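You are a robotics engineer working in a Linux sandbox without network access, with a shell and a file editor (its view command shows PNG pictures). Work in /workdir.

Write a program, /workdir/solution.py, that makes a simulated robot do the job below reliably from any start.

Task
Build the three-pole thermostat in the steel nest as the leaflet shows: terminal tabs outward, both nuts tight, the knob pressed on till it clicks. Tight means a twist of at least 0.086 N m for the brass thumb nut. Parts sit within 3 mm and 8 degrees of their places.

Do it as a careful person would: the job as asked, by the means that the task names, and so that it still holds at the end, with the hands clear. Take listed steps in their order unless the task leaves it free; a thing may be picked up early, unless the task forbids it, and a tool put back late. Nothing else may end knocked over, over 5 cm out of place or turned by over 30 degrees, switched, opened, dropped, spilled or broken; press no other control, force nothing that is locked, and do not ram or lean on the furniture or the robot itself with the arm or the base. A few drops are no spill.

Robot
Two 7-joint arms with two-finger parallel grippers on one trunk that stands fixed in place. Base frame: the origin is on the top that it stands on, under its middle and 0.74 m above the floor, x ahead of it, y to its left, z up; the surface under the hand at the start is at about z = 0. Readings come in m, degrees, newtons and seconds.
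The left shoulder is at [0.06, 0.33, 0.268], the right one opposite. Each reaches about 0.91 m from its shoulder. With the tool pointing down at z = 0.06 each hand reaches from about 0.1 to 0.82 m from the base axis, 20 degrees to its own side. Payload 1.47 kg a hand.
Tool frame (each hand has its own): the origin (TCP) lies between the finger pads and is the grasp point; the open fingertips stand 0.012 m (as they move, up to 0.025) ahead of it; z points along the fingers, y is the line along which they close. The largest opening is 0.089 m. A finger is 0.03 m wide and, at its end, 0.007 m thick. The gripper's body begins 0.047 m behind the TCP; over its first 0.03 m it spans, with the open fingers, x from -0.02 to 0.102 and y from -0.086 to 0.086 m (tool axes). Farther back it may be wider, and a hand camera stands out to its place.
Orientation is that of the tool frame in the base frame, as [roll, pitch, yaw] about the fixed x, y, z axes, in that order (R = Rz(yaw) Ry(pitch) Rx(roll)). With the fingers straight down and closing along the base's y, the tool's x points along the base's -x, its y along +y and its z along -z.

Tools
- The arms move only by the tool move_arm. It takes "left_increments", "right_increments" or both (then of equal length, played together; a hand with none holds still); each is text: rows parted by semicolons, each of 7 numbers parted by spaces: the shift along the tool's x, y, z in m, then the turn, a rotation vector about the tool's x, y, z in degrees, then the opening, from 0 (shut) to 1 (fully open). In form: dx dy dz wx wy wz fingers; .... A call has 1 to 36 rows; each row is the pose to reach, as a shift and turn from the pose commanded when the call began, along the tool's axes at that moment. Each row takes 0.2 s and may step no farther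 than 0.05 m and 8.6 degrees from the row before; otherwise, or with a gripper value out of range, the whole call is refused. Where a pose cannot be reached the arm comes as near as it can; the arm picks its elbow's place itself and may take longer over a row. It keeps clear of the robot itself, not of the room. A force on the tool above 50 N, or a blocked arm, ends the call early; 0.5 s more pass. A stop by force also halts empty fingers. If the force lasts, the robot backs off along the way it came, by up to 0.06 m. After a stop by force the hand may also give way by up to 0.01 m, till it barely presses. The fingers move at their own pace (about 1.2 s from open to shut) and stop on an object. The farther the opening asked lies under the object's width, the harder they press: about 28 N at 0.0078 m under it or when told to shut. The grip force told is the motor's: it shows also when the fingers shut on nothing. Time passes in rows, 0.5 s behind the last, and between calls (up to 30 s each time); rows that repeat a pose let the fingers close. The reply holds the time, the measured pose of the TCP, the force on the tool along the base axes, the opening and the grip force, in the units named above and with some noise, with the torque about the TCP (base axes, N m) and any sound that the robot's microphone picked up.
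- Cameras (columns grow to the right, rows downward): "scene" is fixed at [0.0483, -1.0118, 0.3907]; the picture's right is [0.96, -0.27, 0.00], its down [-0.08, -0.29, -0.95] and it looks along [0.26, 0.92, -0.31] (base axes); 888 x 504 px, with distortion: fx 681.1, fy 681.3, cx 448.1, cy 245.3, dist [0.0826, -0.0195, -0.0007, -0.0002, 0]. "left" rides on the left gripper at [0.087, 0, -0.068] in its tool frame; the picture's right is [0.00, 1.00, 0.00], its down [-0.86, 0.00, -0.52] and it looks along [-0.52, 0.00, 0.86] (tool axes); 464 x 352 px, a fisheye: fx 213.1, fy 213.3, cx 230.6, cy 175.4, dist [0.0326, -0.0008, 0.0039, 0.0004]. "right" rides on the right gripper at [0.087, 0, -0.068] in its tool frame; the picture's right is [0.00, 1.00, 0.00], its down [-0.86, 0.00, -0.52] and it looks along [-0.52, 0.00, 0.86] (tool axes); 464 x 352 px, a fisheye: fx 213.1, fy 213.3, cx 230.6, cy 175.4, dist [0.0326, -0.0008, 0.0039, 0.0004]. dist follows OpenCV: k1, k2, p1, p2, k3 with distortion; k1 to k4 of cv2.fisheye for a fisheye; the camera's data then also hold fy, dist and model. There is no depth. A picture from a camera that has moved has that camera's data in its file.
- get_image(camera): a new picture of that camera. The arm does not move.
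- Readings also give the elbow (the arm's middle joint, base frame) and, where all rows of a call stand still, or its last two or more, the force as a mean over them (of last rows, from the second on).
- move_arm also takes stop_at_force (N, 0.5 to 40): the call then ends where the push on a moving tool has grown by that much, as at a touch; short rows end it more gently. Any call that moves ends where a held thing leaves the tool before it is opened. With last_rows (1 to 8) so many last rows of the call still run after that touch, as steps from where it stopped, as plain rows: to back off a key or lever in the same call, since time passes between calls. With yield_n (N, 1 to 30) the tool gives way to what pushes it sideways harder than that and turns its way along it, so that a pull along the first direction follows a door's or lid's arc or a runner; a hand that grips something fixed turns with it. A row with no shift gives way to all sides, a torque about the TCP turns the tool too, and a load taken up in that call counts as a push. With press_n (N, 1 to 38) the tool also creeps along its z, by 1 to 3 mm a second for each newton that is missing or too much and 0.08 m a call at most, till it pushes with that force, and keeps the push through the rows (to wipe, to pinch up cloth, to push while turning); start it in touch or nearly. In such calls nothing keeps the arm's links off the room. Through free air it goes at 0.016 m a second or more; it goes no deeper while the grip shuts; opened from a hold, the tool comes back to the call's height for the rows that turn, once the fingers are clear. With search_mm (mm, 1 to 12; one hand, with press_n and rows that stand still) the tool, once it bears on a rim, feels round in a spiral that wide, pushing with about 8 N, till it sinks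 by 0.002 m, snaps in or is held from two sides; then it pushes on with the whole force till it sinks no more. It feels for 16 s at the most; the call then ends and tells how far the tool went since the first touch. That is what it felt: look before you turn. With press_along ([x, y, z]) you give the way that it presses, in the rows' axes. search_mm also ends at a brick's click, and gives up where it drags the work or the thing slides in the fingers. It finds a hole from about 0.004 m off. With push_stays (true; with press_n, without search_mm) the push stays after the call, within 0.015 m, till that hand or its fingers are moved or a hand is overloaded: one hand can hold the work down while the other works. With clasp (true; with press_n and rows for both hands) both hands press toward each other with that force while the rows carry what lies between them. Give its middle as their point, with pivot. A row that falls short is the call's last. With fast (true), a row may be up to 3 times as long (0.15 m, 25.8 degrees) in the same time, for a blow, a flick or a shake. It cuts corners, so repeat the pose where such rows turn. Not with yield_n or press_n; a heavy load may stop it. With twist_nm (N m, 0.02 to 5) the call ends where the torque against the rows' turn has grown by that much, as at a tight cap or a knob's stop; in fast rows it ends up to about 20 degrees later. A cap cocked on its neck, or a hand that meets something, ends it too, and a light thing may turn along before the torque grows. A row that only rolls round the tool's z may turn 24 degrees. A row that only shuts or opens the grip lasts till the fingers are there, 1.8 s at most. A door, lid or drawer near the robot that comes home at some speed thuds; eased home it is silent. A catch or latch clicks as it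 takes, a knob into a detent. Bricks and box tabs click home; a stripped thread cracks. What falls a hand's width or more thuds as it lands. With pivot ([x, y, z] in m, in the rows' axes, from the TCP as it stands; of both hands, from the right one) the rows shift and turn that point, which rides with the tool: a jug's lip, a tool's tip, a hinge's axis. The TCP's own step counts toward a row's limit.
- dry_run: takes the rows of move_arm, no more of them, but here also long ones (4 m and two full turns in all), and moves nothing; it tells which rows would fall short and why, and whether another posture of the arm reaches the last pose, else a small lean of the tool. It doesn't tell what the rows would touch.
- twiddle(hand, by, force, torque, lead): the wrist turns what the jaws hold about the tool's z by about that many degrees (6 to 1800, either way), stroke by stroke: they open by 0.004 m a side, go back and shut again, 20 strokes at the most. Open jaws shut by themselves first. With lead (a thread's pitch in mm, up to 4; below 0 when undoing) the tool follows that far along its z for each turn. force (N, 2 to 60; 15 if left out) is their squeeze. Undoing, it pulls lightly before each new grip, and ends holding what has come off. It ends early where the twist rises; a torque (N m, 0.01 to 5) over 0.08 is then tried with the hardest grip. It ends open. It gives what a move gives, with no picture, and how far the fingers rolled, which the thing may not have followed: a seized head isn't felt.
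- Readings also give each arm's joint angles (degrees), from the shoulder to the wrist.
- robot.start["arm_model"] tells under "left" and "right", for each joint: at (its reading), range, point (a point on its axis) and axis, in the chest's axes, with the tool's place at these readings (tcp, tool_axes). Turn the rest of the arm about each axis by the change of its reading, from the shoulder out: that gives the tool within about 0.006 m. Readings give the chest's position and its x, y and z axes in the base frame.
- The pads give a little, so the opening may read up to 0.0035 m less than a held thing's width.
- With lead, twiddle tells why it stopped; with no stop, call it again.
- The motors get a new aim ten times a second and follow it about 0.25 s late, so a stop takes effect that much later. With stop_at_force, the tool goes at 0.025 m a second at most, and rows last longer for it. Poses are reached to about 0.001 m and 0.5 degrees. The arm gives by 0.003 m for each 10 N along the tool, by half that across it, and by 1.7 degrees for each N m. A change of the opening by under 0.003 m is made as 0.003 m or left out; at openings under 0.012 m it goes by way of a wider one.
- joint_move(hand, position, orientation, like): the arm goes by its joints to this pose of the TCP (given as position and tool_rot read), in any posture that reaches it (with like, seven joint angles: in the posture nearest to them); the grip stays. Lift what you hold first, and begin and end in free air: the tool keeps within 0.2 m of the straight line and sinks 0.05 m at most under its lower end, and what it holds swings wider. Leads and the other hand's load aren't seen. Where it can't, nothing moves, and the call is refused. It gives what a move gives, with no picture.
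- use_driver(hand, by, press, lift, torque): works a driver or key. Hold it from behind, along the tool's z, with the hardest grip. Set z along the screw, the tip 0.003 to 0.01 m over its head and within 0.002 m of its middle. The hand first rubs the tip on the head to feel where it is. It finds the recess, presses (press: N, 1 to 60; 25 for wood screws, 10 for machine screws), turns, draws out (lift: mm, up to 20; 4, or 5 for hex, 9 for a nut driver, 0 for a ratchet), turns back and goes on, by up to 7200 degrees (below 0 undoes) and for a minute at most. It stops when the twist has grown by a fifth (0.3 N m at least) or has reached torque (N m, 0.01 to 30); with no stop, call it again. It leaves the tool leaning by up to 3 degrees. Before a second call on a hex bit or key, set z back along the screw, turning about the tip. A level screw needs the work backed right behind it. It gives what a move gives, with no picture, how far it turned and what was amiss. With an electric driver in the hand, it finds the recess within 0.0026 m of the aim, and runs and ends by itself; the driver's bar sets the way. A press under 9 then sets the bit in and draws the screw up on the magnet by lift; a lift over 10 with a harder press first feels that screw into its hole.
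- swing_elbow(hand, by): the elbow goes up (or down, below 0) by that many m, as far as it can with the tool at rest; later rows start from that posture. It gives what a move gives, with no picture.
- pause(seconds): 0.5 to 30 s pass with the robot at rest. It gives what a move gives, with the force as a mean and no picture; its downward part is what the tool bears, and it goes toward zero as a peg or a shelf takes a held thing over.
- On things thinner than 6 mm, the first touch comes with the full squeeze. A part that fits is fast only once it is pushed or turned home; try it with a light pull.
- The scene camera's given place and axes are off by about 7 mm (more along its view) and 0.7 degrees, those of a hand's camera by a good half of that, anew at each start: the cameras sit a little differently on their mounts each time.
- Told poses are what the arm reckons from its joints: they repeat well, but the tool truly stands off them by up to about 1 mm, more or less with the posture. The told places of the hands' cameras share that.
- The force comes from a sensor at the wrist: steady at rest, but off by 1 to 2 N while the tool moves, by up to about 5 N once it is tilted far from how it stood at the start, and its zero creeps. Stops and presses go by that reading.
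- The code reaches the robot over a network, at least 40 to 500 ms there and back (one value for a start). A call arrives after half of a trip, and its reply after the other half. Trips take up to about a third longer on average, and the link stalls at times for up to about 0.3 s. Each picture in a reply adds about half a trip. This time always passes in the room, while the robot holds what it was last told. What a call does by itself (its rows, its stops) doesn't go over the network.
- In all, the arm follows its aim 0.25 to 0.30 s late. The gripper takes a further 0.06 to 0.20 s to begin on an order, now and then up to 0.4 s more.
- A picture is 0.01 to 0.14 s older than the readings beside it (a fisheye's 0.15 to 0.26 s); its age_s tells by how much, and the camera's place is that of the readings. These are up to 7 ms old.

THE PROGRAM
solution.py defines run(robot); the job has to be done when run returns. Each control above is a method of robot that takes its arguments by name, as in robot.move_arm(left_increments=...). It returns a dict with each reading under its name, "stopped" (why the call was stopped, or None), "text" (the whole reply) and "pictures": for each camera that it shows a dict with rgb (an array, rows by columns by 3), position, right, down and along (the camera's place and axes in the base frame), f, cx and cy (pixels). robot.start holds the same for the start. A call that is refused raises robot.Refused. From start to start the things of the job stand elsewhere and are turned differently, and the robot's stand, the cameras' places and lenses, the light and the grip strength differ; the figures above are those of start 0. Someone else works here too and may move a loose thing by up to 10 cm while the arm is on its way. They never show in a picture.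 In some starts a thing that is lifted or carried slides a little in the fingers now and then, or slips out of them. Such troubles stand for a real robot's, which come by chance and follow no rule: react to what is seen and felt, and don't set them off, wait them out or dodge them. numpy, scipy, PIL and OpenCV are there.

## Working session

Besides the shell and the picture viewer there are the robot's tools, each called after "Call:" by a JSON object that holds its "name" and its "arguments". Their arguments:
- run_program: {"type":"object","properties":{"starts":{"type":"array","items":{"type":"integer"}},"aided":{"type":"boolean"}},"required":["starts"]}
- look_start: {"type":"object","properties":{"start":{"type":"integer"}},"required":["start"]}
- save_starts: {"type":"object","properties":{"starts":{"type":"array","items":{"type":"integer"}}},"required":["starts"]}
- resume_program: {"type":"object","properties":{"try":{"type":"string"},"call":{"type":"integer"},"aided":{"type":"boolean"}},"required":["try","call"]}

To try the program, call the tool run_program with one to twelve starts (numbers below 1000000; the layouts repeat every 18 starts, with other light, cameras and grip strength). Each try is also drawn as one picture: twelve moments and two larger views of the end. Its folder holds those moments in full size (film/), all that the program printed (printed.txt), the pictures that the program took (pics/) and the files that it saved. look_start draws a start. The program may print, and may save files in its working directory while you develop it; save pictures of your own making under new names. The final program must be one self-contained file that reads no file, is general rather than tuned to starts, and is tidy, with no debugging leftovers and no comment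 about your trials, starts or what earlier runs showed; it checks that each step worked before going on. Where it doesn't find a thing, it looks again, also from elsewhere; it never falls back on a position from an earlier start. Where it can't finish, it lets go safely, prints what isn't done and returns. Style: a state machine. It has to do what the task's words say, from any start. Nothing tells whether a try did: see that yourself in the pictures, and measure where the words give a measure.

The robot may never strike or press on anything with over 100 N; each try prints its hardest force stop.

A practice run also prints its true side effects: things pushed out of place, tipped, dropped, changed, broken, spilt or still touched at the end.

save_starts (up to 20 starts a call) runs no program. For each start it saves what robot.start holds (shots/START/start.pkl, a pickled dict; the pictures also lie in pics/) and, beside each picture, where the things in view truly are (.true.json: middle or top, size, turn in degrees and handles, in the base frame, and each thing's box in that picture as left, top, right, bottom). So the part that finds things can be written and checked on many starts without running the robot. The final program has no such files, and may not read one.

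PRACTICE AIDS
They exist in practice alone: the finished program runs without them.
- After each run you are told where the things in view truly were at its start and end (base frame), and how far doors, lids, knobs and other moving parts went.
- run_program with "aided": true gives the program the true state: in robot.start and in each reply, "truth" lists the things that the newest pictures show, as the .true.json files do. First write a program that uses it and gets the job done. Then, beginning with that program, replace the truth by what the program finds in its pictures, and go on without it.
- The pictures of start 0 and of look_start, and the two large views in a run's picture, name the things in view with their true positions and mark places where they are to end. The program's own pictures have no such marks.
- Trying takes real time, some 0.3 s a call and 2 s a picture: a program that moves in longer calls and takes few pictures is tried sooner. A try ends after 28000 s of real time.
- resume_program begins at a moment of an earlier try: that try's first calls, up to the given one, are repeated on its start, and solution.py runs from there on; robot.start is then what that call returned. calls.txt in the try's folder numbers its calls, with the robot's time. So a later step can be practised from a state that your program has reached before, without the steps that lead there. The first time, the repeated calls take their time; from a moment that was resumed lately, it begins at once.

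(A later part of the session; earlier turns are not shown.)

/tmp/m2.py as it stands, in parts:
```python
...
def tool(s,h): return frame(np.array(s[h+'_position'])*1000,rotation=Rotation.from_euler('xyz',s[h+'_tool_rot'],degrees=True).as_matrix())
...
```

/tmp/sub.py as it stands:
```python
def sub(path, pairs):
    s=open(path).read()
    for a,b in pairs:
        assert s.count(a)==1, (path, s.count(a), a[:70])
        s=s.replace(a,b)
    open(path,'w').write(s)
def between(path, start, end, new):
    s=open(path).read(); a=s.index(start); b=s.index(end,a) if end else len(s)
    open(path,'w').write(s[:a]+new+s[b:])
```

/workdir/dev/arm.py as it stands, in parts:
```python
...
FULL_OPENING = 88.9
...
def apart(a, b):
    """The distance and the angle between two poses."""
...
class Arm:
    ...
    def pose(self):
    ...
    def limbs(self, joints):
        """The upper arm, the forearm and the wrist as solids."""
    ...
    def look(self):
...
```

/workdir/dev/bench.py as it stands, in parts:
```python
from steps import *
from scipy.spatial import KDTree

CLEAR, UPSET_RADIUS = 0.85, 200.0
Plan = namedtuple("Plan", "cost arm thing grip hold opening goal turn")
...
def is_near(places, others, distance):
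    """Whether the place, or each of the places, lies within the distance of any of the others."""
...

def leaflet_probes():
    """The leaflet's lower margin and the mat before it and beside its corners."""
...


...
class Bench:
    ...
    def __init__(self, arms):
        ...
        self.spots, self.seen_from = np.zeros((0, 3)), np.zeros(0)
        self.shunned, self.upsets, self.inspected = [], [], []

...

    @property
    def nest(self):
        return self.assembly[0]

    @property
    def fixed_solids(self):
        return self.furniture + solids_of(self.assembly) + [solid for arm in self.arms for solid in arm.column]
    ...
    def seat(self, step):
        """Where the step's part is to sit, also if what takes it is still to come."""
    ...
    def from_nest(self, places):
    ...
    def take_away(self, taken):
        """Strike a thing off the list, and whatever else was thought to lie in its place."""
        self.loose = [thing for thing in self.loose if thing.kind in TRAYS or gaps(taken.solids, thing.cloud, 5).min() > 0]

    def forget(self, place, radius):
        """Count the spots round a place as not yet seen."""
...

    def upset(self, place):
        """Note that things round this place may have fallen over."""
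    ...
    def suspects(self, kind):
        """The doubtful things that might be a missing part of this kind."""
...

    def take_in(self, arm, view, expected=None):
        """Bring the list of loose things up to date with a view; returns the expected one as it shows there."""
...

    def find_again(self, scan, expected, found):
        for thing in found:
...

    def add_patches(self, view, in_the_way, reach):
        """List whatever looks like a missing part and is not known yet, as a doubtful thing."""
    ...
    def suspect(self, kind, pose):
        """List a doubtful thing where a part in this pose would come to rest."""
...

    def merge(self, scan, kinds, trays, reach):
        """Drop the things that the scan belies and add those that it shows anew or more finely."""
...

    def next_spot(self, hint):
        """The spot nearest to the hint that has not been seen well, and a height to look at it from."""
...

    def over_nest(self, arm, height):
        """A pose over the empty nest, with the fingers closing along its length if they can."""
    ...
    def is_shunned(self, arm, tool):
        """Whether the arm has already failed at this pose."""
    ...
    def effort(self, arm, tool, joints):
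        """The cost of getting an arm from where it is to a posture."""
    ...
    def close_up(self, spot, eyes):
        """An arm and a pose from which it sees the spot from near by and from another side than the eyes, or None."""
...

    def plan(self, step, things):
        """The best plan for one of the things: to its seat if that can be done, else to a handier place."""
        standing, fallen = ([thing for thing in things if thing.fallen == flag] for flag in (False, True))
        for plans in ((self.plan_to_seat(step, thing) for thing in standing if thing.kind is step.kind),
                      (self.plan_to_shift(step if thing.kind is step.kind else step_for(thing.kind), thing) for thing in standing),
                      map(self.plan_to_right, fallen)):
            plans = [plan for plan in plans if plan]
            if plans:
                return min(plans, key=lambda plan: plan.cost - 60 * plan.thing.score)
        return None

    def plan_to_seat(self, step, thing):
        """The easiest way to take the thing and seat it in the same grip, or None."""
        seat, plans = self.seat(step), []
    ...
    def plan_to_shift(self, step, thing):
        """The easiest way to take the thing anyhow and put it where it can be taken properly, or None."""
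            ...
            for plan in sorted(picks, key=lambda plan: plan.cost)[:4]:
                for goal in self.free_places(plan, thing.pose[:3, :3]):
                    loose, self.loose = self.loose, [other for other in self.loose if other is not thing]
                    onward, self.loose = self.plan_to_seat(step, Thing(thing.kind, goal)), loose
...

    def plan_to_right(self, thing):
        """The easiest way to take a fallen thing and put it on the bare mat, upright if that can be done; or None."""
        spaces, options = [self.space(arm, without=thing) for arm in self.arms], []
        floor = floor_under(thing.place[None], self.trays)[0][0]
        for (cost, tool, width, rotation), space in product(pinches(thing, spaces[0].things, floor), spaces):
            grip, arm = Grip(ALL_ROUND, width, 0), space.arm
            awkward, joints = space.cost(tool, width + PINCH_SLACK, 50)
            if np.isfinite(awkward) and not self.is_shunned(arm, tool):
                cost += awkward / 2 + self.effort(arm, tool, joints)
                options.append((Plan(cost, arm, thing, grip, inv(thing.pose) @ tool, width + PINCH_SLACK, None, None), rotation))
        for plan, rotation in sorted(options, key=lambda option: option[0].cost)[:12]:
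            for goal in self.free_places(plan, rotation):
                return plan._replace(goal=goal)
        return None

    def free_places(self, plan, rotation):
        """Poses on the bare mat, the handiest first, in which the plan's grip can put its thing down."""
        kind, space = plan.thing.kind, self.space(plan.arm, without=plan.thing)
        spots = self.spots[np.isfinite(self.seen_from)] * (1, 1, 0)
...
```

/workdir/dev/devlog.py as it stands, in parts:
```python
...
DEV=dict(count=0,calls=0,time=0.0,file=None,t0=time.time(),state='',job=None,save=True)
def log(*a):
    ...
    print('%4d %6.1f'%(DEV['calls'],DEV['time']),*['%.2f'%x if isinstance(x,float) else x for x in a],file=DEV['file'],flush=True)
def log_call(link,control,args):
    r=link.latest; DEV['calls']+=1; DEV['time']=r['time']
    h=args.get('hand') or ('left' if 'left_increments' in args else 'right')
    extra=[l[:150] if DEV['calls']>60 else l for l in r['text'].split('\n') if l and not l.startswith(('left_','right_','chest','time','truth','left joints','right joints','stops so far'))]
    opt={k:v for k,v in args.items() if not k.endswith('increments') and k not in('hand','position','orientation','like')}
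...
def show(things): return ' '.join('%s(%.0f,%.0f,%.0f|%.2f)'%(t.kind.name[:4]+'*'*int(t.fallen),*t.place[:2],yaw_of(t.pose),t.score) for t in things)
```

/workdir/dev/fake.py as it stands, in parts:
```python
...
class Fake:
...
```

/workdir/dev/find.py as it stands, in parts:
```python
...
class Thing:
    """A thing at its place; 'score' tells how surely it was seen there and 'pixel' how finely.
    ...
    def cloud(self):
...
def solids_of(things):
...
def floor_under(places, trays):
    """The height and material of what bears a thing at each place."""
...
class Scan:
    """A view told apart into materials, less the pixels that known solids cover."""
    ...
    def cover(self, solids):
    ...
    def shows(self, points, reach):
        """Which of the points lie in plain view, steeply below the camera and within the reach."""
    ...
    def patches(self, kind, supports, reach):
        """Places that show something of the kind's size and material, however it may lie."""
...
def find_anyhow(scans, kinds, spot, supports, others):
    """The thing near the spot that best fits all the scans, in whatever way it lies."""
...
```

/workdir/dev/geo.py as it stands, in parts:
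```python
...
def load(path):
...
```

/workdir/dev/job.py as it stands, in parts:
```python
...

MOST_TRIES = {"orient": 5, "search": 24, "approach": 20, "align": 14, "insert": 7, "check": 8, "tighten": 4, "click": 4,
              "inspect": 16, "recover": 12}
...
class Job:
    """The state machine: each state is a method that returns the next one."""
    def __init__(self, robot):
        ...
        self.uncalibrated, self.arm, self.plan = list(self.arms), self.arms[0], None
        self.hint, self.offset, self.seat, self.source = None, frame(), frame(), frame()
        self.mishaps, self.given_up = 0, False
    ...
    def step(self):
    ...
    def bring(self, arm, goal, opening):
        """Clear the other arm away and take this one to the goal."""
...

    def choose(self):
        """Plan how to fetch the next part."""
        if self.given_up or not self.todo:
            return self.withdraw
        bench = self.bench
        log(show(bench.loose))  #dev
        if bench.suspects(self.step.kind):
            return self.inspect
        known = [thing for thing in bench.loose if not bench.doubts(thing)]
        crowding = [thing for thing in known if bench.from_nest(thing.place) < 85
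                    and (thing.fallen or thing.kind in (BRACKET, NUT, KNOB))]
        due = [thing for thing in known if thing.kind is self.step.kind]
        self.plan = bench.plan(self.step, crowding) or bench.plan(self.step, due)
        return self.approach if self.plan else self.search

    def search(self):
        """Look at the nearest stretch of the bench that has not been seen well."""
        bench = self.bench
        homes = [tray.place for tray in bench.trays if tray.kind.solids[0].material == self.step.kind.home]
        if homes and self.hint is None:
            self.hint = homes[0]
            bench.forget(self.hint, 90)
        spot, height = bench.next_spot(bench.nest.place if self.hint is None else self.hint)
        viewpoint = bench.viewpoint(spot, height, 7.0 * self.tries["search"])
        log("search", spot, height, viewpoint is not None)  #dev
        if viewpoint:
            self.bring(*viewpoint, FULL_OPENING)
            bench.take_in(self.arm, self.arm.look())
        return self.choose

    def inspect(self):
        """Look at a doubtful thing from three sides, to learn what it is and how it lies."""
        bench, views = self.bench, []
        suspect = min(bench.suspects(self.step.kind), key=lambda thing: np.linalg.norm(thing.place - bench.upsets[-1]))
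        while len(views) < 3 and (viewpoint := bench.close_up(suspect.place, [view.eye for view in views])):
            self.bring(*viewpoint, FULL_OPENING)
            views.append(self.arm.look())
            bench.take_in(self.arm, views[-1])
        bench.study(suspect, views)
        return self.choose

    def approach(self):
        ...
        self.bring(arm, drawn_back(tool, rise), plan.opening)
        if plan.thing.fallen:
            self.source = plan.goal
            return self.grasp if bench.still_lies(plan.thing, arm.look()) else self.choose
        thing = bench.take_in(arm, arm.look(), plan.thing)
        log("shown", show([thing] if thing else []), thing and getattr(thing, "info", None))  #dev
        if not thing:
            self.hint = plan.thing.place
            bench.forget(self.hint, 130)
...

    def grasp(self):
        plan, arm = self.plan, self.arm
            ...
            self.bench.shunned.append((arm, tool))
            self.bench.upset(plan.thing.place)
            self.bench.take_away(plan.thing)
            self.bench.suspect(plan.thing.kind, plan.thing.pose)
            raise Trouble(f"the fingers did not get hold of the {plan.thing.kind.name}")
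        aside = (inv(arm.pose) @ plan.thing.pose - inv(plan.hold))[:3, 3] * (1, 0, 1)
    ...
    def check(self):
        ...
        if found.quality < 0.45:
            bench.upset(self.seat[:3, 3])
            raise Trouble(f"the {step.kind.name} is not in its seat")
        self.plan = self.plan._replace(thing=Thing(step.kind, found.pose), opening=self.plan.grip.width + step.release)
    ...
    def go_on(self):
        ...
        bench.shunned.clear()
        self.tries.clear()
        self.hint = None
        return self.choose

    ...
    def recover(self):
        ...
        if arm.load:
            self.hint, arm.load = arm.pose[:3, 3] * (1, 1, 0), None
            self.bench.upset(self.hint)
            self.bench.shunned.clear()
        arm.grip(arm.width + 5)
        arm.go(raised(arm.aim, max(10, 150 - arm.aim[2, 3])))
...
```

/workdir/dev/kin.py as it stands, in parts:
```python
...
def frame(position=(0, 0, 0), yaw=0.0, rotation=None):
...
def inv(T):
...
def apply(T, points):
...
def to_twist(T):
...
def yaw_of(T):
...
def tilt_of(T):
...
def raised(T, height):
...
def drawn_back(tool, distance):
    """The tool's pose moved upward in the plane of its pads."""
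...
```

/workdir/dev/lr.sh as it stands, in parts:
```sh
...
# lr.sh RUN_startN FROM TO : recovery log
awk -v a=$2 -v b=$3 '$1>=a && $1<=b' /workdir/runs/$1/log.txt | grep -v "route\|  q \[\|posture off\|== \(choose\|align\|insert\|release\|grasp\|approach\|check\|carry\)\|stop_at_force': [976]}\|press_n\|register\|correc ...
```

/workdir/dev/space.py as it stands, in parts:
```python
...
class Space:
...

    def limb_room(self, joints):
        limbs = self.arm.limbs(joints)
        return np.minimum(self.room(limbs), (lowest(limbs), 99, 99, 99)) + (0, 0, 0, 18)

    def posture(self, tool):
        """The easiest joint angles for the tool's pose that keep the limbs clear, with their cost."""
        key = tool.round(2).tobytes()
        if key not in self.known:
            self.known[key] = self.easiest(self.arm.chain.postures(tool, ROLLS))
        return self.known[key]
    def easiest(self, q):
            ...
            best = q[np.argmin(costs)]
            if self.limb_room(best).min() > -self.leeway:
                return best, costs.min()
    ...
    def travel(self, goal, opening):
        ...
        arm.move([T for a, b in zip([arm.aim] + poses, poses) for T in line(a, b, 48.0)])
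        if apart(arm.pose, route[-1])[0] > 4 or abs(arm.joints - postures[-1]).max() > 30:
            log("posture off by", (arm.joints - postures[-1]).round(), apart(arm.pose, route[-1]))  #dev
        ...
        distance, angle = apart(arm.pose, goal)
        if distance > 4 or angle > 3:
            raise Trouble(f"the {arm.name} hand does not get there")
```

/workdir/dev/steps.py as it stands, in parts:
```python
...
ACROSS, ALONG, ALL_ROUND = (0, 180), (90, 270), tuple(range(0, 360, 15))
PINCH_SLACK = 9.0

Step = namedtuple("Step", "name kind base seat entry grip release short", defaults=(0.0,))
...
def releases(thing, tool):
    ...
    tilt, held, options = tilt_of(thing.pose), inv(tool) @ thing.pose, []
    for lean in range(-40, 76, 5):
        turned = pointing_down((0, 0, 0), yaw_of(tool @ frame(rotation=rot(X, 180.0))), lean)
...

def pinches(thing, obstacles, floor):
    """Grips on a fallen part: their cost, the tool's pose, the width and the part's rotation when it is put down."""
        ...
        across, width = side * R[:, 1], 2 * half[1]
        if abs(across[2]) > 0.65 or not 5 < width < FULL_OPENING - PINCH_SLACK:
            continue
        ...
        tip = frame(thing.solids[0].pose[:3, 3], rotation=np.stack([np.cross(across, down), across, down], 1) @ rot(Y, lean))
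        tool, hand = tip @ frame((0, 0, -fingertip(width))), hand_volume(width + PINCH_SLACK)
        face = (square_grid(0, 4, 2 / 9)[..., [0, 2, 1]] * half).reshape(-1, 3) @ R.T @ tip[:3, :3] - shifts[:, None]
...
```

```bash
cd /workdir/dev; PYTHONPATH=/tmp python - <<'EOF'
from sub import *
sub('devlog.py',[("'right joints','stops so far'))]","'right joints','stops so far','hardest press'))]"),
("    r=link.latest; DEV","    guard()\n    r=link.latest; DEV"),
("def log_call(","def guard():\n    if DEV['file'] is not None and (time.time()-DEV['t0']>DEV.get('most',2700) or time.process_time()-DEV.get('cpu',0)>120): raise RuntimeError('practice time guard')\ndef log_call("),
("    h=args.get('hand')","    DEV['cpu']=time.process_time()\n    h=args.get('hand')")])
sub('space.py',[("        key = tool.round(2).tobytes()\n","        key = tool.round(2).tobytes()\n        guard()  #dev\n")])
EOF
sed -i 's/| grep -v "route/| grep -v "\\[.hardest press[^,]*, trunk or arm so far: [0-9]* N.\\]" | grep -v "route/' lr.sh
W=175 ./lr.sh 026_start1 55 940 | grep "studied\|TROUBLE\|tilted\|DROP\|plan.*\*\|give_up\|leant\|rolled" | sed 's/^\([0-9]*([0-9]*) \)*//' | head -80
```

```text
  65  159.3 DROPPING terminal 1 [248.58 138.18 131.28]
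  67  162.8 TROUBLE let go on purpose
  71  168.7 true tilted [('term', [234, 143, 9], 90)]
  78  196.8 studied term(236,149,23|0.80) 3 ('term(242,138,-68|0.78)', 90.0, ([237.79, 146.29,   8.98]))
  85  225.0 studied term(218,140,112|0.76) 3 ('term(218,139,-71|0.89)', 6.0, ([217.5 , 139.62,  13.25]))
  92  252.5 studied term(255,123,-66|0.82) 3 ('term(256,123,-70|0.89)', 3.0, ([255.9 , 122.68,  13.41]))
  99  284.2 studied term(199,153,-72|0.68) 3 ('term(200,152,-74|0.76)', 3.0, ([199.35, 152.64,  13.19]))
 111  319.1 true tilted [('term', [237, 145, 9], 90)]
 179  453.1 DROPPING terminal 4 [210.39 111.51 123.24]
 181  456.5 TROUBLE let go on purpose
 185  462.2 true tilted [('term', [208, 108, 9], 90), ('term', [237, 145, 9], 90)]
 192  486.0 studied term(214,103,-174|0.81) 3 ('term(214,100,-83|0.90)', 89.0, ([212.93, 109.07,   8.68]))
 205  533.5 studied term(187,194,-68|0.79) 3 ('term(188,194,-80|0.85)', 5.0, ([187.33, 194.49,  12.15]))
 243  618.9 plan right term*(242,138,-68|0.78) (9.4, 0, 0.0, 0.0) 18.40 cost 154.17 None [ 452.75 -122.43    1.3     9.78  -12.4    66.98]
 262  678.2 studied term(238,146,0|0.00) 3 ('term(246,140,-65|0.88)', 89.0, ([241.93, 147.79,   8.57]))
 262  678.2 plan right term*(214,100,-83|0.90) (9.4, 0, 0.0, 0.0) 18.40 cost 132.22 None [452.3  -86.81   1.15  -9.73 -11.55 -82.55]
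 281  738.1 true tilted [('term', [238, 145, 9], 90)]
 290  765.1 studied term(325,-1,0|0.00) 3 ('term(332,-18,41|0.51)', 13.0, ([333.43, -19.1 ,  39.17]))
 302  801.5 studied term(365,21,0|0.00) 3 ('term(365,25,-59|0.31)', 33.0, ([360.3 ,  23.74,   6.64]))
 326  854.4 plan right term*(246,140,-65|0.88) (9.4, 0, 0.0, 0.0) 18.40 cost 135.79 None [ 452.66 -122.59    1.17    8.98  -11.63   69.83]
 354  925.1 studied term(359,-76,0|0.00) 3 ('term(354,-47,-171|0.79)', 83.0, ([354.88, -55.63,  17.87]))
 391 1032.7 studied brid(394,115,101|0.80) 3 ('brid(394,115,101|0.92)', 0.0, ([393.49, 114.98,  19.57]))
 400 1060.0 studied brid(403,72,98|0.79) 3 ('brid(403,72,98|0.92)', 1.0, ([402.95,  71.95,  19.59]))
 409 1081.7 DROPPING bridge 1 [404.11  62.9  122.18]
 411 1085.1 TROUBLE let go on purpose
 415 1090.8 true tilted [('brid', [422, 63, 19], 49)]
 425 1116.8 studied brid(422,66,0|0.00) 3 ('brid(410,62,98|0.75)', 50.0, ([422.01,  63.54,  18.63]))
 433 1143.3 studied brid(393,115,101|0.83) 3 ('brid(393,115,102|0.95)', 1.0, ([393.18, 115.17,  19.63]))
 470 1225.9 studied brid(363,-33,0|0.00) 3 ('brid(327,-49,-96|0.48)', 84.0, ([342.15, -48.71,  32.95]))
 477 1253.2 studied brid(384,158,106|0.83) 3 ('brid(384,158,105|0.92)', 0.0, ([383.81, 157.98,  19.64]))
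 499 1300.0 plan right brid*(410,62,98|0.75) (12.0, 0, 0.0, 0.0) 21.00 cost 52.39 None [ 452.08 -124.53    0.07   -0.09   -0.66  143.14]
 522 1363.6 TROUBLE the right hand does not get there
 529 1373.1 TROUBLE the right hand does not get there
 536 1382.6 TROUBLE the right hand does not get there
 555 1430.0 studied brid(452,-125,143|0.82) 3 ('brid(452,-125,143|0.82)', 1.0, ([ 452.15, -124.74,   15.48]))
 566 1461.2 DROPPING bridge 3 [ 447.22 -121.81  131.6 ]
 568 1464.6 TROUBLE let go on purpose
 572 1470.3 true tilted [('brid', [491, -45, 15], 49)]
 583 1501.3 studied brid(484,-48,119|0.68) 3 ('brid(500,-37,-48|0.83)', 49.0, ([491.24, -44.81,  14.76]))
 583 1501.3 plan right brid*(500,-37,-48|0.83) (12.0, 0, 0.0, 0.0) 21.00 cost 34.67 None [ 451.88 -125.      0.2    -1.27    0.48   -3.29]
 610 1570.9 studied brid(452,-125,0|0.00) 3 ('brid(452,-125,-3|0.88)', 1.0, ([ 452.11, -124.64,   15.32]))
 693 1752.1 studied caps(157,-83,-39|0.76) 3 ('caps(158,-83,-38|0.79)', 1.0, ([157.48, -83.14,   7.72]))
 754 1880.5 studied nut(298,-83,0|0.00) 3 ('nut(305,-71,-65|0.77)', 178.0, ([305.47, -70.87,  20.16]))
 764 1933.0 DROPPING nut 1 [ 263.46 -115.67  120.61]
 766 1936.6 TROUBLE let go on purpose
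 770 1942.3 true tilted [('nut', [282, -174, 7], 90)]
 808 2173.6       ~ twiddle {'by': 1800, 'lead': 0.8, 'torque': 0.14} z 106.6 F [0.0, -2.9, -0.4] w 24.1 ['fingers rolled: 1150.0', 'strokes: 7']
 809 2233.8       ~ twiddle {'by': 1800, 'lead': 0.8, 'torque': 0.14} z 104.4 F [0.1, -2.1, 0.1] w 24.1 ['fingers rolled: 900.0', 'strokes: 6']
 810 2278.1       ~ twiddle {'by': 1800, 'lead': 0.8, 'torque': 0.14} z 103.8 F [0.1, -2.0, -0.1] w 24.1 ['fingers rolled: 362.0', 'strokes: 5', 'stopped: the twist at the wri
 810 2278.1 rolled 2412.00 height 0.23
 930 3360.2 == give_up nut 2
```

```bash
cd /workdir/dev; awk '$1>=112 && $1<=135' ../runs/026_start2/log.txt | grep "route\| q \|posture" | cut -c1-200; awk '$1>=337 && $1<=352' ../runs/026_start0/log.txt | grep "route\| q \|posture" | cut -c1-200; python - <<'EOF'
from fake import *
r=Fake(2); j=Job(r); a=j.arms[1]; print(a.chain.points.round(), a.chain.tool.round())
for lean in (-40,45,50,55,60,65,70,75):
    lows=[];best=[]
    for yaw in range(0,360,30):
        T=pointing_down((490,-200,25),yaw,lean); Q=a.chain.postures(T,ROLLS[::4])
        if len(Q): L=[lowest(a.limbs(q)[1:]) for q in Q]; lows.append((yaw,int(min(L)),int(max(L))))
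    print(lean,lows)
EOF
grep -h "shown" ../runs/024_start*/log.txt | sed 's/.*shown \([a-z]*\)(.*|\([0-9.]*\)).*/\1 \2/' | python -c "
import sys,collections,numpy as np
d=collections.defaultdict(list)
for l in sys.stdin:
    p=l.split()
    if len(p)==2: d[p[0]].append(float(p[1]))
for k,v in d.items(): print(k,len(v),np.percentile(v,[0,10,25,50,100]))"
```

```text
 112  289.5 route right [218. -42.  80.] [341.   0. 124.] [ 54.   2.  -4. 134.   0.  45.  52.]
 114  326.5       q [ 41.  -4.  13. 144. -11.  37.   4.]
 115  329.7       q [ 38.   2.  12. 133.  -0.  45.  53.]
 121  339.0 route right [341.   1. 161.] [ 482. -230.  161.] [-18.  29.   1. 155. -59. -77.  -4.]
 123  347.6       q [ 10.  13.   9. 144. -19. -13.  15.]
 124  352.8       q [-25.  29.   7. 156. -59. -74.  -6.]
 129  360.9 route right [ 483. -230.  126.] [ 482. -230.  126.] [-16.  38.  -0. 153. -57. -81.  -9.]
 135  373.6 route right [ 477. -234.  126.] [ 482. -230.  126.] [-16.  38.  -0. 153. -57. -81.  -9.]
 337  886.1 route right [432. -95.  80.] [450. -86. 124.] [ 35.   6.  -3. 128.   0.  46. -59.]
 339  900.8       q [  8.   7.  24. 128.  -4.  46. -56.]
 345  911.0 route right [450. -86.  78.] [ 480. -203.  232.] [-14.  12.  -1. 156. -64. -70.  11.]
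 347  919.1       q [ -7.  12.   6. 149. -44. -38. -11.]
 348  922.5       q [-19.  12.   4. 156. -64. -69.  11.]
 349  925.9       q [-17.  48.   5. 149. -56. -81. -16.]
 352  934.2 route right [ 481. -204.   84.] [ 480. -203.   84.] [-10.  48.  -1. 148. -54. -85. -13.]
[[  60. -330.  268.]
 [  60. -330.  268.]
 [  60. -330.  561.]
 [ 112. -330.  561.]
 [  35. -330.  904.]
 [  35. -330.  904.]
 [ -41. -330. 1001.]] [[  -1.    0.   -0.  -41.]
 [  -0.   -1.   -0. -330.]
 [  -0.   -0.    1. 1150.]
 [   0.    0.    0.    1.]]
-40 [(0, 100, 137), (30, 104, 137), (60, 92, 137), (90, 76, 129), (120, 76, 118), (150, 76, 137), (180, 69, 137), (210, 61, 137), (240, 76, 137), (270, 76, 116), (300, 76, 129), (330, 90, 137)]
45 [(0, 66, 120), (30, 59, 120), (60, 62, 120), (90, 66, 107), (120, 66, 117), (150, 79, 120), (180, 90, 120), (210, 92, 120), (240, 81, 119), (270, 66, 117), (300, 66, 107), (330, 65, 120)]
50 [(0, 55, 105), (30, 55, 105), (60, 42, 105), (90, 50, 95), (120, 48, 104), (150, 69, 105), (180, 78, 105), (210, 80, 105), (240, 69, 105), (270, 48, 103), (300, 49, 97), (330, 46, 105)]
55 [(0, 33, 90), (30, 35, 90), (60, 21, 90), (90, 28, 83), (120, 29, 89), (150, 56, 90), (180, 67, 90), (210, 69, 90), (240, 56, 90), (270, 31, 88), (300, 26, 83), (330, 27, 90)]
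60 [(0, 11, 74), (30, 13, 74), (60, 0, 74), (90, 8, 70), (120, 10, 73), (150, 43, 74), (180, 53, 74), (210, 57, 74), (240, 45, 74), (270, 16, 73), (300, 6, 69), (330, 4, 73)]
65 [(0, -6, 57), (30, -3, 57), (60, -21, 57), (90, -11, 54), (120, -5, 56), (150, 30, 57), (180, 43, 57), (210, 45, 57), (240, 31, 57), (270, 26, 56), (300, -13, 54), (330, -18, 56)]
70 [(0, -26, 40), (30, -22, 40), (60, -44, 40), (90, -36, 39), (120, 13, 40), (150, 17, 40), (240, 17, 40), (270, 14, 39), (300, -35, 38), (330, -41, 40)]
75 [(0, -42, 23), (30, -43, 23), (60, -66, 23), (90, -57, 22), (120, 0, 23), (150, 3, 23), (240, 4, 23), (270, 0, 23), (300, -57, 22), (330, -64, 23)]
body 16 [0.83   0.875  0.8975 0.94   0.96  ]
term 75 [0.81 0.91 0.92 0.94 0.97]
brid 36 [0.69  0.825 0.86  0.88  0.94 ]
yoke 14 [0.94  0.95  0.97  0.985 1.   ]
caps 13 [0.82  0.832 0.84  0.86  0.9  ]
brac 15 [0.8   0.856 0.91  0.94  0.97 ]
nut 30 [0.87  0.919 0.93  0.955 0.99 ]
knob 13 [0.73 0.84 0.86 0.89 0.93]
```

```bash
cd /workdir/dev; python - <<'EOF'
from fake import *
r=Fake(2); j=Job(r); a=j.arms[1]
for q,z in (((-10,48,-1,148,-54,-85,-13),60.2),((-16,38,0,153,-57,-81,-9),62.3)):
    q=np.array(q,float); T=a.chain.forward(q)
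    for k in range(30):
        T=raised(T,np.clip(z-T[2,3],-5,5)); Q=a.chain.postures(T,np.arange(-170,171,.5)); q=Q[np.argmin(np.linalg.norm(Q-q,axis=1))]
    L=a.chain.links(q); print(q.round(),T[:3,3].round(),[apply(L[j],a.chain.points[j]).round() for j in (3,4,6)],[round(lowest([s])) for s in a.limbs(q)])
EOF
ls ../runs/026_start2/film; grep -n "" ../runs/026_start2/calls.txt | sed -n '126,130p' | cut -c1-150
```

```text
[-10.  53.  -1. 145. -53. -86. -15.] [ 481. -204.   60.] [array([ 322., -376.,  402.]), array([ 287., -374.,   52.]), array([ 380., -307.,   98.])] [286, 0, -8]
[-13.  53.  -1. 146. -55. -87. -15.] [ 481. -228.   62.] [array([ 317., -393.,  404.]), array([ 279., -388.,   55.]), array([ 375., -326.,  101.])] [288, 2, -6]
00_0s.png
01_40s.png
02_78s.png
03_115s.png
04_164s.png
05_235s.png
06_397s.png
07_609s.png
08_810s.png
09_976s.png
10_1213s.png
11_1396s.png
126:126 356.4 s move_arm
127:127 357.9 s move_arm
128:128 359.6 s move_arm
129:129 360.9 s move_arm
130:130 363.2 s move_arm
```

```bash
cd /workdir/dev; PYTHONPATH=/tmp python - <<'EOF'
from sub import *
sub('space.py',[
("""    def limb_room(self, joints):
        limbs = self.arm.limbs(joints)
        return np.minimum(self.room(limbs), (lowest(limbs), 99, 99, 99)) + (0, 0, 0, 18)
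""","""    def limb_room(self, joints):
        limbs = self.arm.limbs(joints)
        return np.minimum(self.room(limbs), (lowest(limbs) - 10, 99, 99, 99)) + (0, 0, 0, 18)

    def wrist_height(self, joints):
        \"\"\"How high the limbs would stay if the hand came straight down to the bench from this posture.\"\"\"
        return lowest(self.arm.limbs(joints)) - min(self.arm.chain.forward(joints)[2, 3], 170) + 25
"""),
("            if self.limb_room(best).min() > -self.leeway:","            if self.wrist_height(best) > 28 and self.limb_room(best).min() > -self.leeway:"),
("""        if distance > 4 or angle > 3:
            raise""","""        if distance > 4 or angle > 3 or self.wrist_height(arm.joints) < 15:
            raise"""),
("        if apart(arm.pose, route[-1])[0] > 4 or abs(arm.joints - postures[-1]).max() > 30:",
 "        if apart(arm.pose, route[-1])[0] > 4 or abs(arm.joints - postures[-1]).max() > 30 or self.wrist_height(arm.joints) < 22:"),
])
sub('steps.py',[
("PINCH_SLACK = 9.0\n",""),
("range(-40, 76, 5)","range(-40, 71, 5)"),
("def pinches(thing, obstacles, floor):","def pinches(thing, obstacles, floor, slack):"),
("FULL_OPENING - PINCH_SLACK","FULL_OPENING - slack"),("hand_volume(width + PINCH_SLACK)","hand_volume(width + slack)"),
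])
between('bench.py','    def upset(self, place):','    def take_in(', '''    def upset(self, kind, place):
        """Note that a part may have fallen near this place."""
        self.upsets.append((kind, place))
        self.inspected = [other for other in self.inspected if not is_near(other, [place], UPSET_RADIUS)]

    def is_upset(self, places):
        return is_near(places, [place for _, place in self.upsets], UPSET_RADIUS)

    def is_clear(self, thing):
        """Whether a part has been seen well enough to be sure how it lies."""
        return thing.score > CLEAR or thing.fallen or not self.is_upset(thing.place) or is_near(thing.place, self.inspected, 6)

    def expect(self, kind):
        """The places where a missing part is likeliest; the spots round them count as not yet seen."""
        upsets = [place for other, place in self.upsets if other is kind]
        homes = [tray.place for tray in self.trays if tray.kind.solids[0].material == kind.home]
        for place in upsets + homes:
            self.forget(place, UPSET_RADIUS if upsets else 90)
        return upsets + homes or [self.nest.place]

''')
between('bench.py','    def take_in(','    def find_again(','''    def in_the_way(self, arm, view):
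        other = self.other(arm)
        return other.solids(other.joints) + (placed(arm.load.solids, view.tool) if arm.load else [])

    def take_in(self, arm, view, expected=None):
        """Bring the list of loose things up to date with a view; returns the expected one as it shows there."""
        self.loose = [thing for thing in self.loose if thing is not expected]
        fallen = [thing for thing in self.loose if thing.fallen]
        scan, reach = Scan(view, self.fixed_solids + self.in_the_way(arm, view) + solids_of(fallen)), reach_of(view)
        seen = np.all([scan.shows(self.spots + 22 * offset, reach) for offset in (X, Y, -X, -Y)], axis=0)
        self.seen_from[seen] = np.minimum(self.seen_from, np.linalg.norm(self.spots - view.eye, axis=1))[seen]
        self.merge(scan, TRAYS, [], reach)
        scan.cover([solid for tray in self.trays for solid in tray.solids[1:]])
        self.loose = self.trays + [thing for thing in self.parts if thing.kind in self.wanted]
        found = self.merge(scan, self.wanted, self.trays, reach)
        return expected and self.find_again(scan, expected, found)

''')
between('bench.py','    def add_patches(','    def merge(','''    def add_suspects(self, arm, view, kind):
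        """List whatever looks like a fallen part of this kind and is not known as something else."""
        known = self.assembly[1:] + [thing for thing in self.parts if self.is_clear(thing)]
        scan = Scan(view, self.furniture + self.in_the_way(arm, view) + solids_of(known))
        for place in scan.patches(kind, self.trays + [self.nest], reach_of(view)):
            listed = self.inspected + self.suspects + [thing.middle for thing in known]
            if self.is_upset(place) and not is_near(place, listed, 0.5 * kind.radius + 5):
                self.suspects.append(place)

    def study(self, spot, kind, views):
        """Replace what was thought to lie at the spot by what the views show there: this kind or one like it."""
        replaced = [thing for thing in self.parts if is_near(thing.middle, [spot], 6 if self.is_clear(thing) else 14)]
        self.loose = [thing for thing in self.loose if thing not in replaced]
        others, supports = solids_of(self.parts + self.assembly[1:]), self.trays + [self.nest]
        kinds = [other for other in self.wanted if other.solids[0].material == kind.solids[0].material]
        thing = views and find_anyhow([Scan(view, others) for view in views], kinds, spot, supports, others + solids_of(supports))
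        log("studied", spot, len(views), thing and (show([thing]), tilt_of(thing.pose).round(), thing.middle))  #dev
        if not thing or thing.score < 0.55:
            self.inspected.append(spot)
            self.loose += [thing for thing in replaced if thing.score > 0.75 and not thing.fallen]
            return
        floor = floor_under(thing.place[None], self.trays)[0][0]
        thing.fallen, thing.pixel = tilt_of(thing.pose) > 7 or thing.place[2] > floor + 3, 0.7
        if not thing.fallen:
            thing.pose = frame((*thing.middle[:2], floor), yaw_of(thing.pose))
        self.take_away(thing)
        self.loose.append(thing)
        self.inspected.append(thing.place)

    def still_lies(self, thing, view):
        """Whether the view shows the fallen thing in its place, which is then corrected."""
        others = solids_of([other for other in self.loose + self.assembly if other is not thing])
        found = fit([view], thing.kind.solids, thing.pose, (1, 1, 0.01, 0.01, 0.01, 1), others, reaches=(4, 3, 2, 2))
        log("lies", to_twist(inv(frame(thing.place)) @ found.pose @ inv(thing.pose) @ frame(thing.place)), found.quality, found.count)  #dev
        thing.pose = found.pose
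        return found.quality > 0.45 or found.count < 8

''')
between('bench.py','    def next_spot(','    def over_nest(','''    def next_spot(self, hints):
        """The spot nearest to the hints that has not been seen well, and a height to look at it from."""
        if not np.any(self.seen_from > 320):
            self.forget(self.nest.place, np.inf)
        closely = self.is_upset(self.spots) | np.all(self.seen_from <= 470)
        unseen = self.seen_from > np.where(closely, 320, 470)
        distance = np.min([np.linalg.norm(self.spots - hint, axis=1) for hint in hints], axis=0)
        nearest = np.argmin(np.where(unseen, distance, np.inf))
        self.seen_from[is_near(self.spots, [self.spots[nearest]], 60)] = 320
        return self.spots[nearest], 160 if closely[nearest] else 250

''')
between('bench.py','    def plan(self, step, things):','    def plan_to_seat(','''    def plan(self, step, things):
        """The best plan for one of the things: to its seat if that can be done, else to a handier place."""
        things = sorted(things, key=lambda thing: -thing.score)
        standing, fallen = ([thing for thing in things if thing.fallen == flag] for flag in (False, True))
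        for plans in ((self.plan_to_seat(step, thing) for thing in standing if thing.kind is step.kind),
                      (self.plan_to_shift(step if thing.kind is step.kind else step_for(thing.kind), thing) for thing in standing[:3]),
                      map(self.plan_to_right, fallen)):
            plans = [plan for plan in plans if plan]
            if plans:
                return min(plans, key=lambda plan: plan.cost - 60 * plan.thing.score)
        return None

''')
sub('bench.py',[
("from scipy.spatial import KDTree\n","from itertools import islice\nfrom scipy.spatial import KDTree\n"),
("self.shunned, self.upsets, self.inspected = [], [], []","self.shunned, self.upsets, self.suspects, self.inspected = [], [], [], []"),
("""    @property
    def wanted(self):""","""    @property
    def parts(self):
        return [thing for thing in self.loose if thing.kind in PARTS]

    @property
    def wanted(self):"""),
("        self.loose = [thing for thing in self.loose if thing.kind in TRAYS or gaps(taken.solids, thing.cloud, 5).min() > 0]",
 "        self.loose = self.trays + [thing for thing in self.parts if gaps(taken.solids, thing.cloud, 5).min() > 0]"),
("def leaflet_probes():",'''def reach_of(view):
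    return min(500.0, 2.0 * view.eye[2])


def leaflet_probes():'''),
("                for goal in self.free_places(plan, thing.pose[:3, :3]):\n                    loose,","                for goal in islice(self.free_places(plan, thing.pose[:3, :3]), 8):\n                    loose,"),
])
between('bench.py','    def plan_to_right(','    def free_places(','''    def plan_to_right(self, thing):
        """The easiest way to take a fallen thing and put it on the bare mat, upright if that can be done; or None."""
        spaces = [self.space(arm, without=thing) for arm in self.arms]
        floor = floor_under(thing.place[None], self.trays)[0][0]
        for slack in (9, 4):
            options = []
            for (cost, tool, width, rotation), space in product(pinches(thing, spaces[0].things, floor, slack), spaces):
                awkward, joints = space.cost(tool, width + slack, 50)
                if np.isfinite(awkward) and not self.is_shunned(space.arm, tool):
                    cost += awkward / 2 + self.effort(space.arm, tool, joints)
                    grip, hold = Grip(ALL_ROUND, width, 0), inv(thing.pose) @ tool
                    options.append((Plan(cost, space.arm, thing, grip, hold, width + slack, None, None), rotation))
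            for plan, rotation in sorted(options, key=lambda option: option[0].cost)[:20]:
                for goal in self.free_places(plan, rotation):
                    return plan._replace(goal=goal)
        return None

''')
sub('find.py',[("""    @property
    def solids(self):""","""    @property
    def middle(self):
        return apply(self.pose, self.kind.middle)

    @property
    def solids(self):""")])
between('job.py','    def choose(self):','    def grasp(self):','''    def choose(self):
        """Plan how to fetch the next part."""
        if self.given_up or not self.todo:
            return self.withdraw
        bench = self.bench
        log(show(bench.loose))  #dev
        crowding = [thing for thing in bench.parts if bench.from_nest(thing.place) < 85
                    and (thing.fallen or thing.kind in (BRACKET, NUT, KNOB))]
        due = [thing for thing in bench.parts if thing.kind is self.step.kind]
        self.plan = bench.plan(self.step, crowding) or bench.plan(self.step, due)
        return self.approach if self.plan else self.inspect if bench.suspects else self.search

    def search(self):
        """Look at the nearest stretch of the bench that has not been seen well."""
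        bench = self.bench
        self.hints = self.hints or bench.expect(self.step.kind)
        spot, height = bench.next_spot(self.hints)
        viewpoint = bench.viewpoint(spot, height, 7.0 * self.tries["search"])
        log("search", spot, height, viewpoint is not None)  #dev
        if viewpoint:
            self.bring(*viewpoint, FULL_OPENING)
            view = self.arm.look()
            bench.take_in(self.arm, view)
            bench.add_suspects(self.arm, view, self.step.kind)
            bench.suspects.sort(key=lambda place: -min(np.linalg.norm(place - hint) for hint in self.hints))
            log("suspects", np.round(bench.suspects).tolist())  #dev
        return self.choose

    def inspect(self):
        """Look at a doubtful place from three sides, to learn what is there and how it lies."""
        bench, spot, views = self.bench, self.bench.suspects.pop(), []
        while len(views) < 3 and (viewpoint := bench.close_up(spot, [view.eye for view in views])):
            self.bring(*viewpoint, FULL_OPENING)
            views.append(self.arm.look())
            bench.take_in(self.arm, views[-1])
        bench.study(spot, self.step.kind, views)
        return self.choose

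    def doubt(self, thing):
        """Have the place of a thing inspected next."""
        self.bench.suspects.append(np.array([*thing.middle[:2], max(0, thing.cloud[:, 2].min())]))
        return self.inspect

    def approach(self):
        """Hover over the part and look at it from near by."""
        plan, arm, bench = self.plan, self.plan.arm, self.bench
        tool = plan.thing.pose @ plan.hold
        rise = max(plan.thing.cloud[:, 2].max() + 25, 52) - lowest(placed(hand_volume(plan.opening), tool))
        log("plan", arm.name, show([plan.thing]), plan.grip[1:], plan.opening, "cost", plan.cost, plan.turn, to_twist(plan.goal), "leans", *[np.degrees(np.arctan2(T[2, 0], -T[2, 2])).round() for T in (tool, plan.goal @ plan.hold)])  #dev
        self.bring(arm, drawn_back(tool, rise), plan.opening)
        if plan.thing.fallen:
            self.source = plan.goal
            return self.grasp if bench.still_lies(plan.thing, arm.look()) else self.doubt(plan.thing)
        thing = bench.take_in(arm, arm.look(), plan.thing)
        log("shown", show([thing] if thing else []), thing and getattr(thing, "info", None))  #dev
        if not thing:
            self.hints = [plan.thing.place, *(self.hints or bench.expect(self.step.kind))]
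            bench.forget(plan.thing.place, 130)
            return self.doubt(plan.thing) if is_near(plan.thing.place, [place for _, place in bench.upsets], 25) else self.choose
        if not bench.is_clear(thing):
            return self.doubt(thing)
        self.plan, self.source = bench.plan(self.step, [thing]), thing.pose
        if not self.plan:
            return self.choose
        distance, angle = apart(thing.pose @ self.plan.hold, tool)
        return self.grasp if self.plan.arm is arm and distance < 12 and angle < 20 else self.approach

''')
sub('job.py',[
('"search": 24','"search": 36'),
("self.hint, self.offset, self.seat, self.source = None,","self.hints, self.offset, self.seat, self.source = [],"),
("""            self.bench.upset(plan.thing.place)
            self.bench.take_away(plan.thing)
            self.bench.suspect(plan.thing.kind, plan.thing.pose)
""","""            self.bench.take_away(plan.thing)
            self.miss(plan.thing.kind, plan.thing.place)
"""),
("    def grasp(self):",'''    def miss(self, kind, place):
        """Note that a part has gone astray near this place."""
        self.bench.upset(kind, place * (1, 1, 0))
        self.hints = []

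    def grasp(self):'''),
("            bench.upset(self.seat[:3, 3])\n","            self.miss(step.kind, self.seat[:3, 3])\n"),
("""        self.tries.clear()
        self.hint = None
""","""        bench.suspects.clear()
        self.tries.clear()
        self.hints = []
"""),
("""        if plan.thing.fallen:
            self.bench.suspect(arm.load.kind, plan.goal)
        else:
            self.bench.loose.append(Thing(arm.load.kind, plan.goal))
        arm.load = None
        return self.choose
""","""        thing, arm.load = Thing(arm.load.kind, plan.goal), None
        if plan.thing.fallen:
            self.miss(thing.kind, thing.place)
        if tilt_of(thing.pose) > thing.kind.steady_tilt:
            return self.doubt(thing)
        self.bench.loose.append(Thing(thing.kind, frame(thing.place * (1, 1, 0) + Z * thing.cloud[:, 2].min(), yaw_of(thing.pose))))
        return self.choose
"""),
("""            self.hint, arm.load = arm.pose[:3, 3] * (1, 1, 0), None
            self.bench.upset(self.hint)
            self.bench.shunned.clear()
""","""            self.miss(arm.load.kind, arm.pose[:3, 3])
            self.bench.shunned.clear()
            arm.load = None
"""),
])
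EOF
grep -n "hint\b\|doubts\|is_missing\|\.suspect(" job.py bench.py fake.py xrec.py; export OMP_NUM_THREADS=1 OPENBLAS_NUM_THREADS=1; time timeout 570 python tright.py 0 1 3 4
```

```text
job.py:120:            bench.suspects.sort(key=lambda place: -min(np.linalg.norm(place - hint) for hint in self.hints))
bench.py:271:        distance = np.min([np.linalg.norm(self.spots - hint, axis=1) for hint in hints], axis=0)
 0 term t35 [0.  0.6] at [259.  93.] z0 room 11: l52 w9 0>35 t0 3s
 0 term t90 [1. 0.] at [234. -50.] z0 room 17: l295 w18 10>10 t90 | l155 w9 -0>60 t30 3s
 0 term t90 [ 0. -1.] at [ 262. -102.] z0 room 22: l87 w9 -10>70 t10 3s
 0 term t90 [-1. -0.] at [235. -10.] z0 room 6: NONE 1s
 0 term t138 [0.  0.7] at [262. -89.] z0 room 10: l178 w9 30>-30 t78 | l30 w9 -0>-35 t0 6s
 0 brid t49 [0.  0.8] at [457. 115.] z0 room 57: l30 w12 -0>50 t1 2s
 0 brid t90 [1. 0.] at [333.  10.] z0 room 42: l73 w14 50>-40 t0 3s
 0 brid t147 [0.  0.5] at [311.  -6.] z0 room 60: l161 w12 50>-35 t62 | r40 w12 0>50 t1 7s
 0 nut t90 [0. 1.] at [ 385. -170.] z0 room 4: l309 w10 0>-0 t90 | l97 w15 -10>60 t20 4s
 0 knob t107 [0. 1.] at [ 406. -175.] z0 room 12: r130 w40 -10>65 t32 2s
 0 knob t180 [0. 0.] at [ 429. -231.] z0 room 37: r201 w40 -20>55 t105 | r103 w40 -30>55 t22 7s
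 1 term t35 [0.  0.6] at [282.  88.] z0 room 33: r33 w9 0>-35 t0 3s
 1 term t90 [1. 0.] at [251.  86.] z0 room 29: l122 w9 70>-20 t0 1s
 1 term t90 [ 0. -1.] at [234. 107.] z0 room 2: NONE 1s
 1 term t90 [-1. -0.] at [259.  53.] z0 room 27: r134 w9 50>-25 t15 2s
 1 term t138 [0.  0.7] at [216. 186.] z0 room 11: l175 w9 -20>55 t63 | l32 w9 0>35 t0 5s
 1 brid t49 [0.  0.8] at [366.  98.] z0 room 13: l51 w12 -0>50 t1 3s
 1 brid t90 [1. 0.] at [443.   9.] z0 room 34: r83 w14 -30>60 t0 3s
 1 brid t147 [0.  0.5] at [329.  65.] z0 room 29: r157 w12 -20>55 t72 | r42 w12 0>50 t1 6s
 1 nut t90 [0. 1.] at [ 292. -120.] z0 room 4: l302 w10 0>0 t90 | l104 w15 -0>65 t25 4s
 1 knob t107 [0. 1.] at [271. -89.] z0 room 3: r115 w40 -30>60 t17 2s
 1 knob t180 [0. 0.] at [ 398. -151.] z0 room 28: r191 w40 -10>55 t115 | l109 w40 40>-35 t32 8s
 3 term t35 [0.  0.6] at [484.  -9.] z0 room 9: r42 w9 0>35 t0 3s
 3 term t90 [1. 0.] at [639.  35.] z0 room 13: l165 w9 -0>60 t30 1s
 3 term t90 [ 0. -1.] at [615.   5.] z0 room 2: r296 w9 0>0 t90 | r82 w9 -10>70 t10 3s
 3 term t90 [-1. -0.] at [565. -77.] z0 room 27: l198 w9 10>70 t30 1s
 3 term t138 [0.  0.7] at [576.  75.] z0 room 11: l174 w9 20>-40 t78 | l28 w9 0>35 t0 5s
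 3 brid t49 [0.  0.8] at [ 493. -101.] z0 room 38: l46 w12 0>50 t1 2s
 3 brid t90 [1. 0.] at [437. -92.] z0 room 16: r67 w14 50>-40 t0 3s
 3 brid t147 [0.  0.5] at [408. -94.] z0 room 11: l171 w12 -10>55 t82 | l44 w12 0>50 t1 7s
 3 nut t90 [0. 1.] at [249.  57.] z0 room 25: l111 w15 0>65 t25 2s
 3 knob t107 [0. 1.] at [289.  96.] z0 room 29: r101 w40 -30>55 t22 2s
 3 knob t180 [0. 0.] at [291.  66.] z0 room 24: l197 w40 0>65 t115 | l96 w40 -30>55 t22 7s
 4 term t35 [0.  0.6] at [323. 117.] z0 room 50: r38 w9 0>35 t0 3s
 4 term t90 [1. 0.] at [340. -98.] z0 room 36: l128 w9 50>-25 t15 1s
 4 term t90 [ 0. -1.] at [384.  71.] z0 room 7: l282 w18 -10>-10 t90 | l92 w9 -10>70 t10 3s
 4 term t90 [-1. -0.] at [298. -65.] z0 room 37: r167 w9 0>60 t30 1s
 4 term t138 [0.  0.7] at [316.   4.] z0 room 8: l204 w9 50>-25 t63 | r34 w9 0>35 t0 4s
 4 brid t49 [0.  0.8] at [436. -58.] z0 room 18: l50 w12 10>-40 t1 2s
 4 brid t90 [1. 0.] at [453. -72.] z0 room 16: r72 w14 50>-40 t0 2s
 4 brid t147 [0.  0.5] at [ 439. -184.] z0 room 5: r167 w12 -30>55 t62 | r46 w12 0>50 t1 8s
 4 nut t90 [0. 1.] at [ 484. -274.] z0 room 21: r98 w15 -10>60 t20 2s
 4 knob t107 [0. 1.] at [ 486. -139.] z0 room 3: NONE 1s
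 4 knob t180 [0. 0.] at [ 447. -244.] z0 room 5: r204 w40 -10>55 t115 | r105 w40 -30>55 t22 8s
real	1m17.442s
user	2m30.538s
sys	0m0.752s
```

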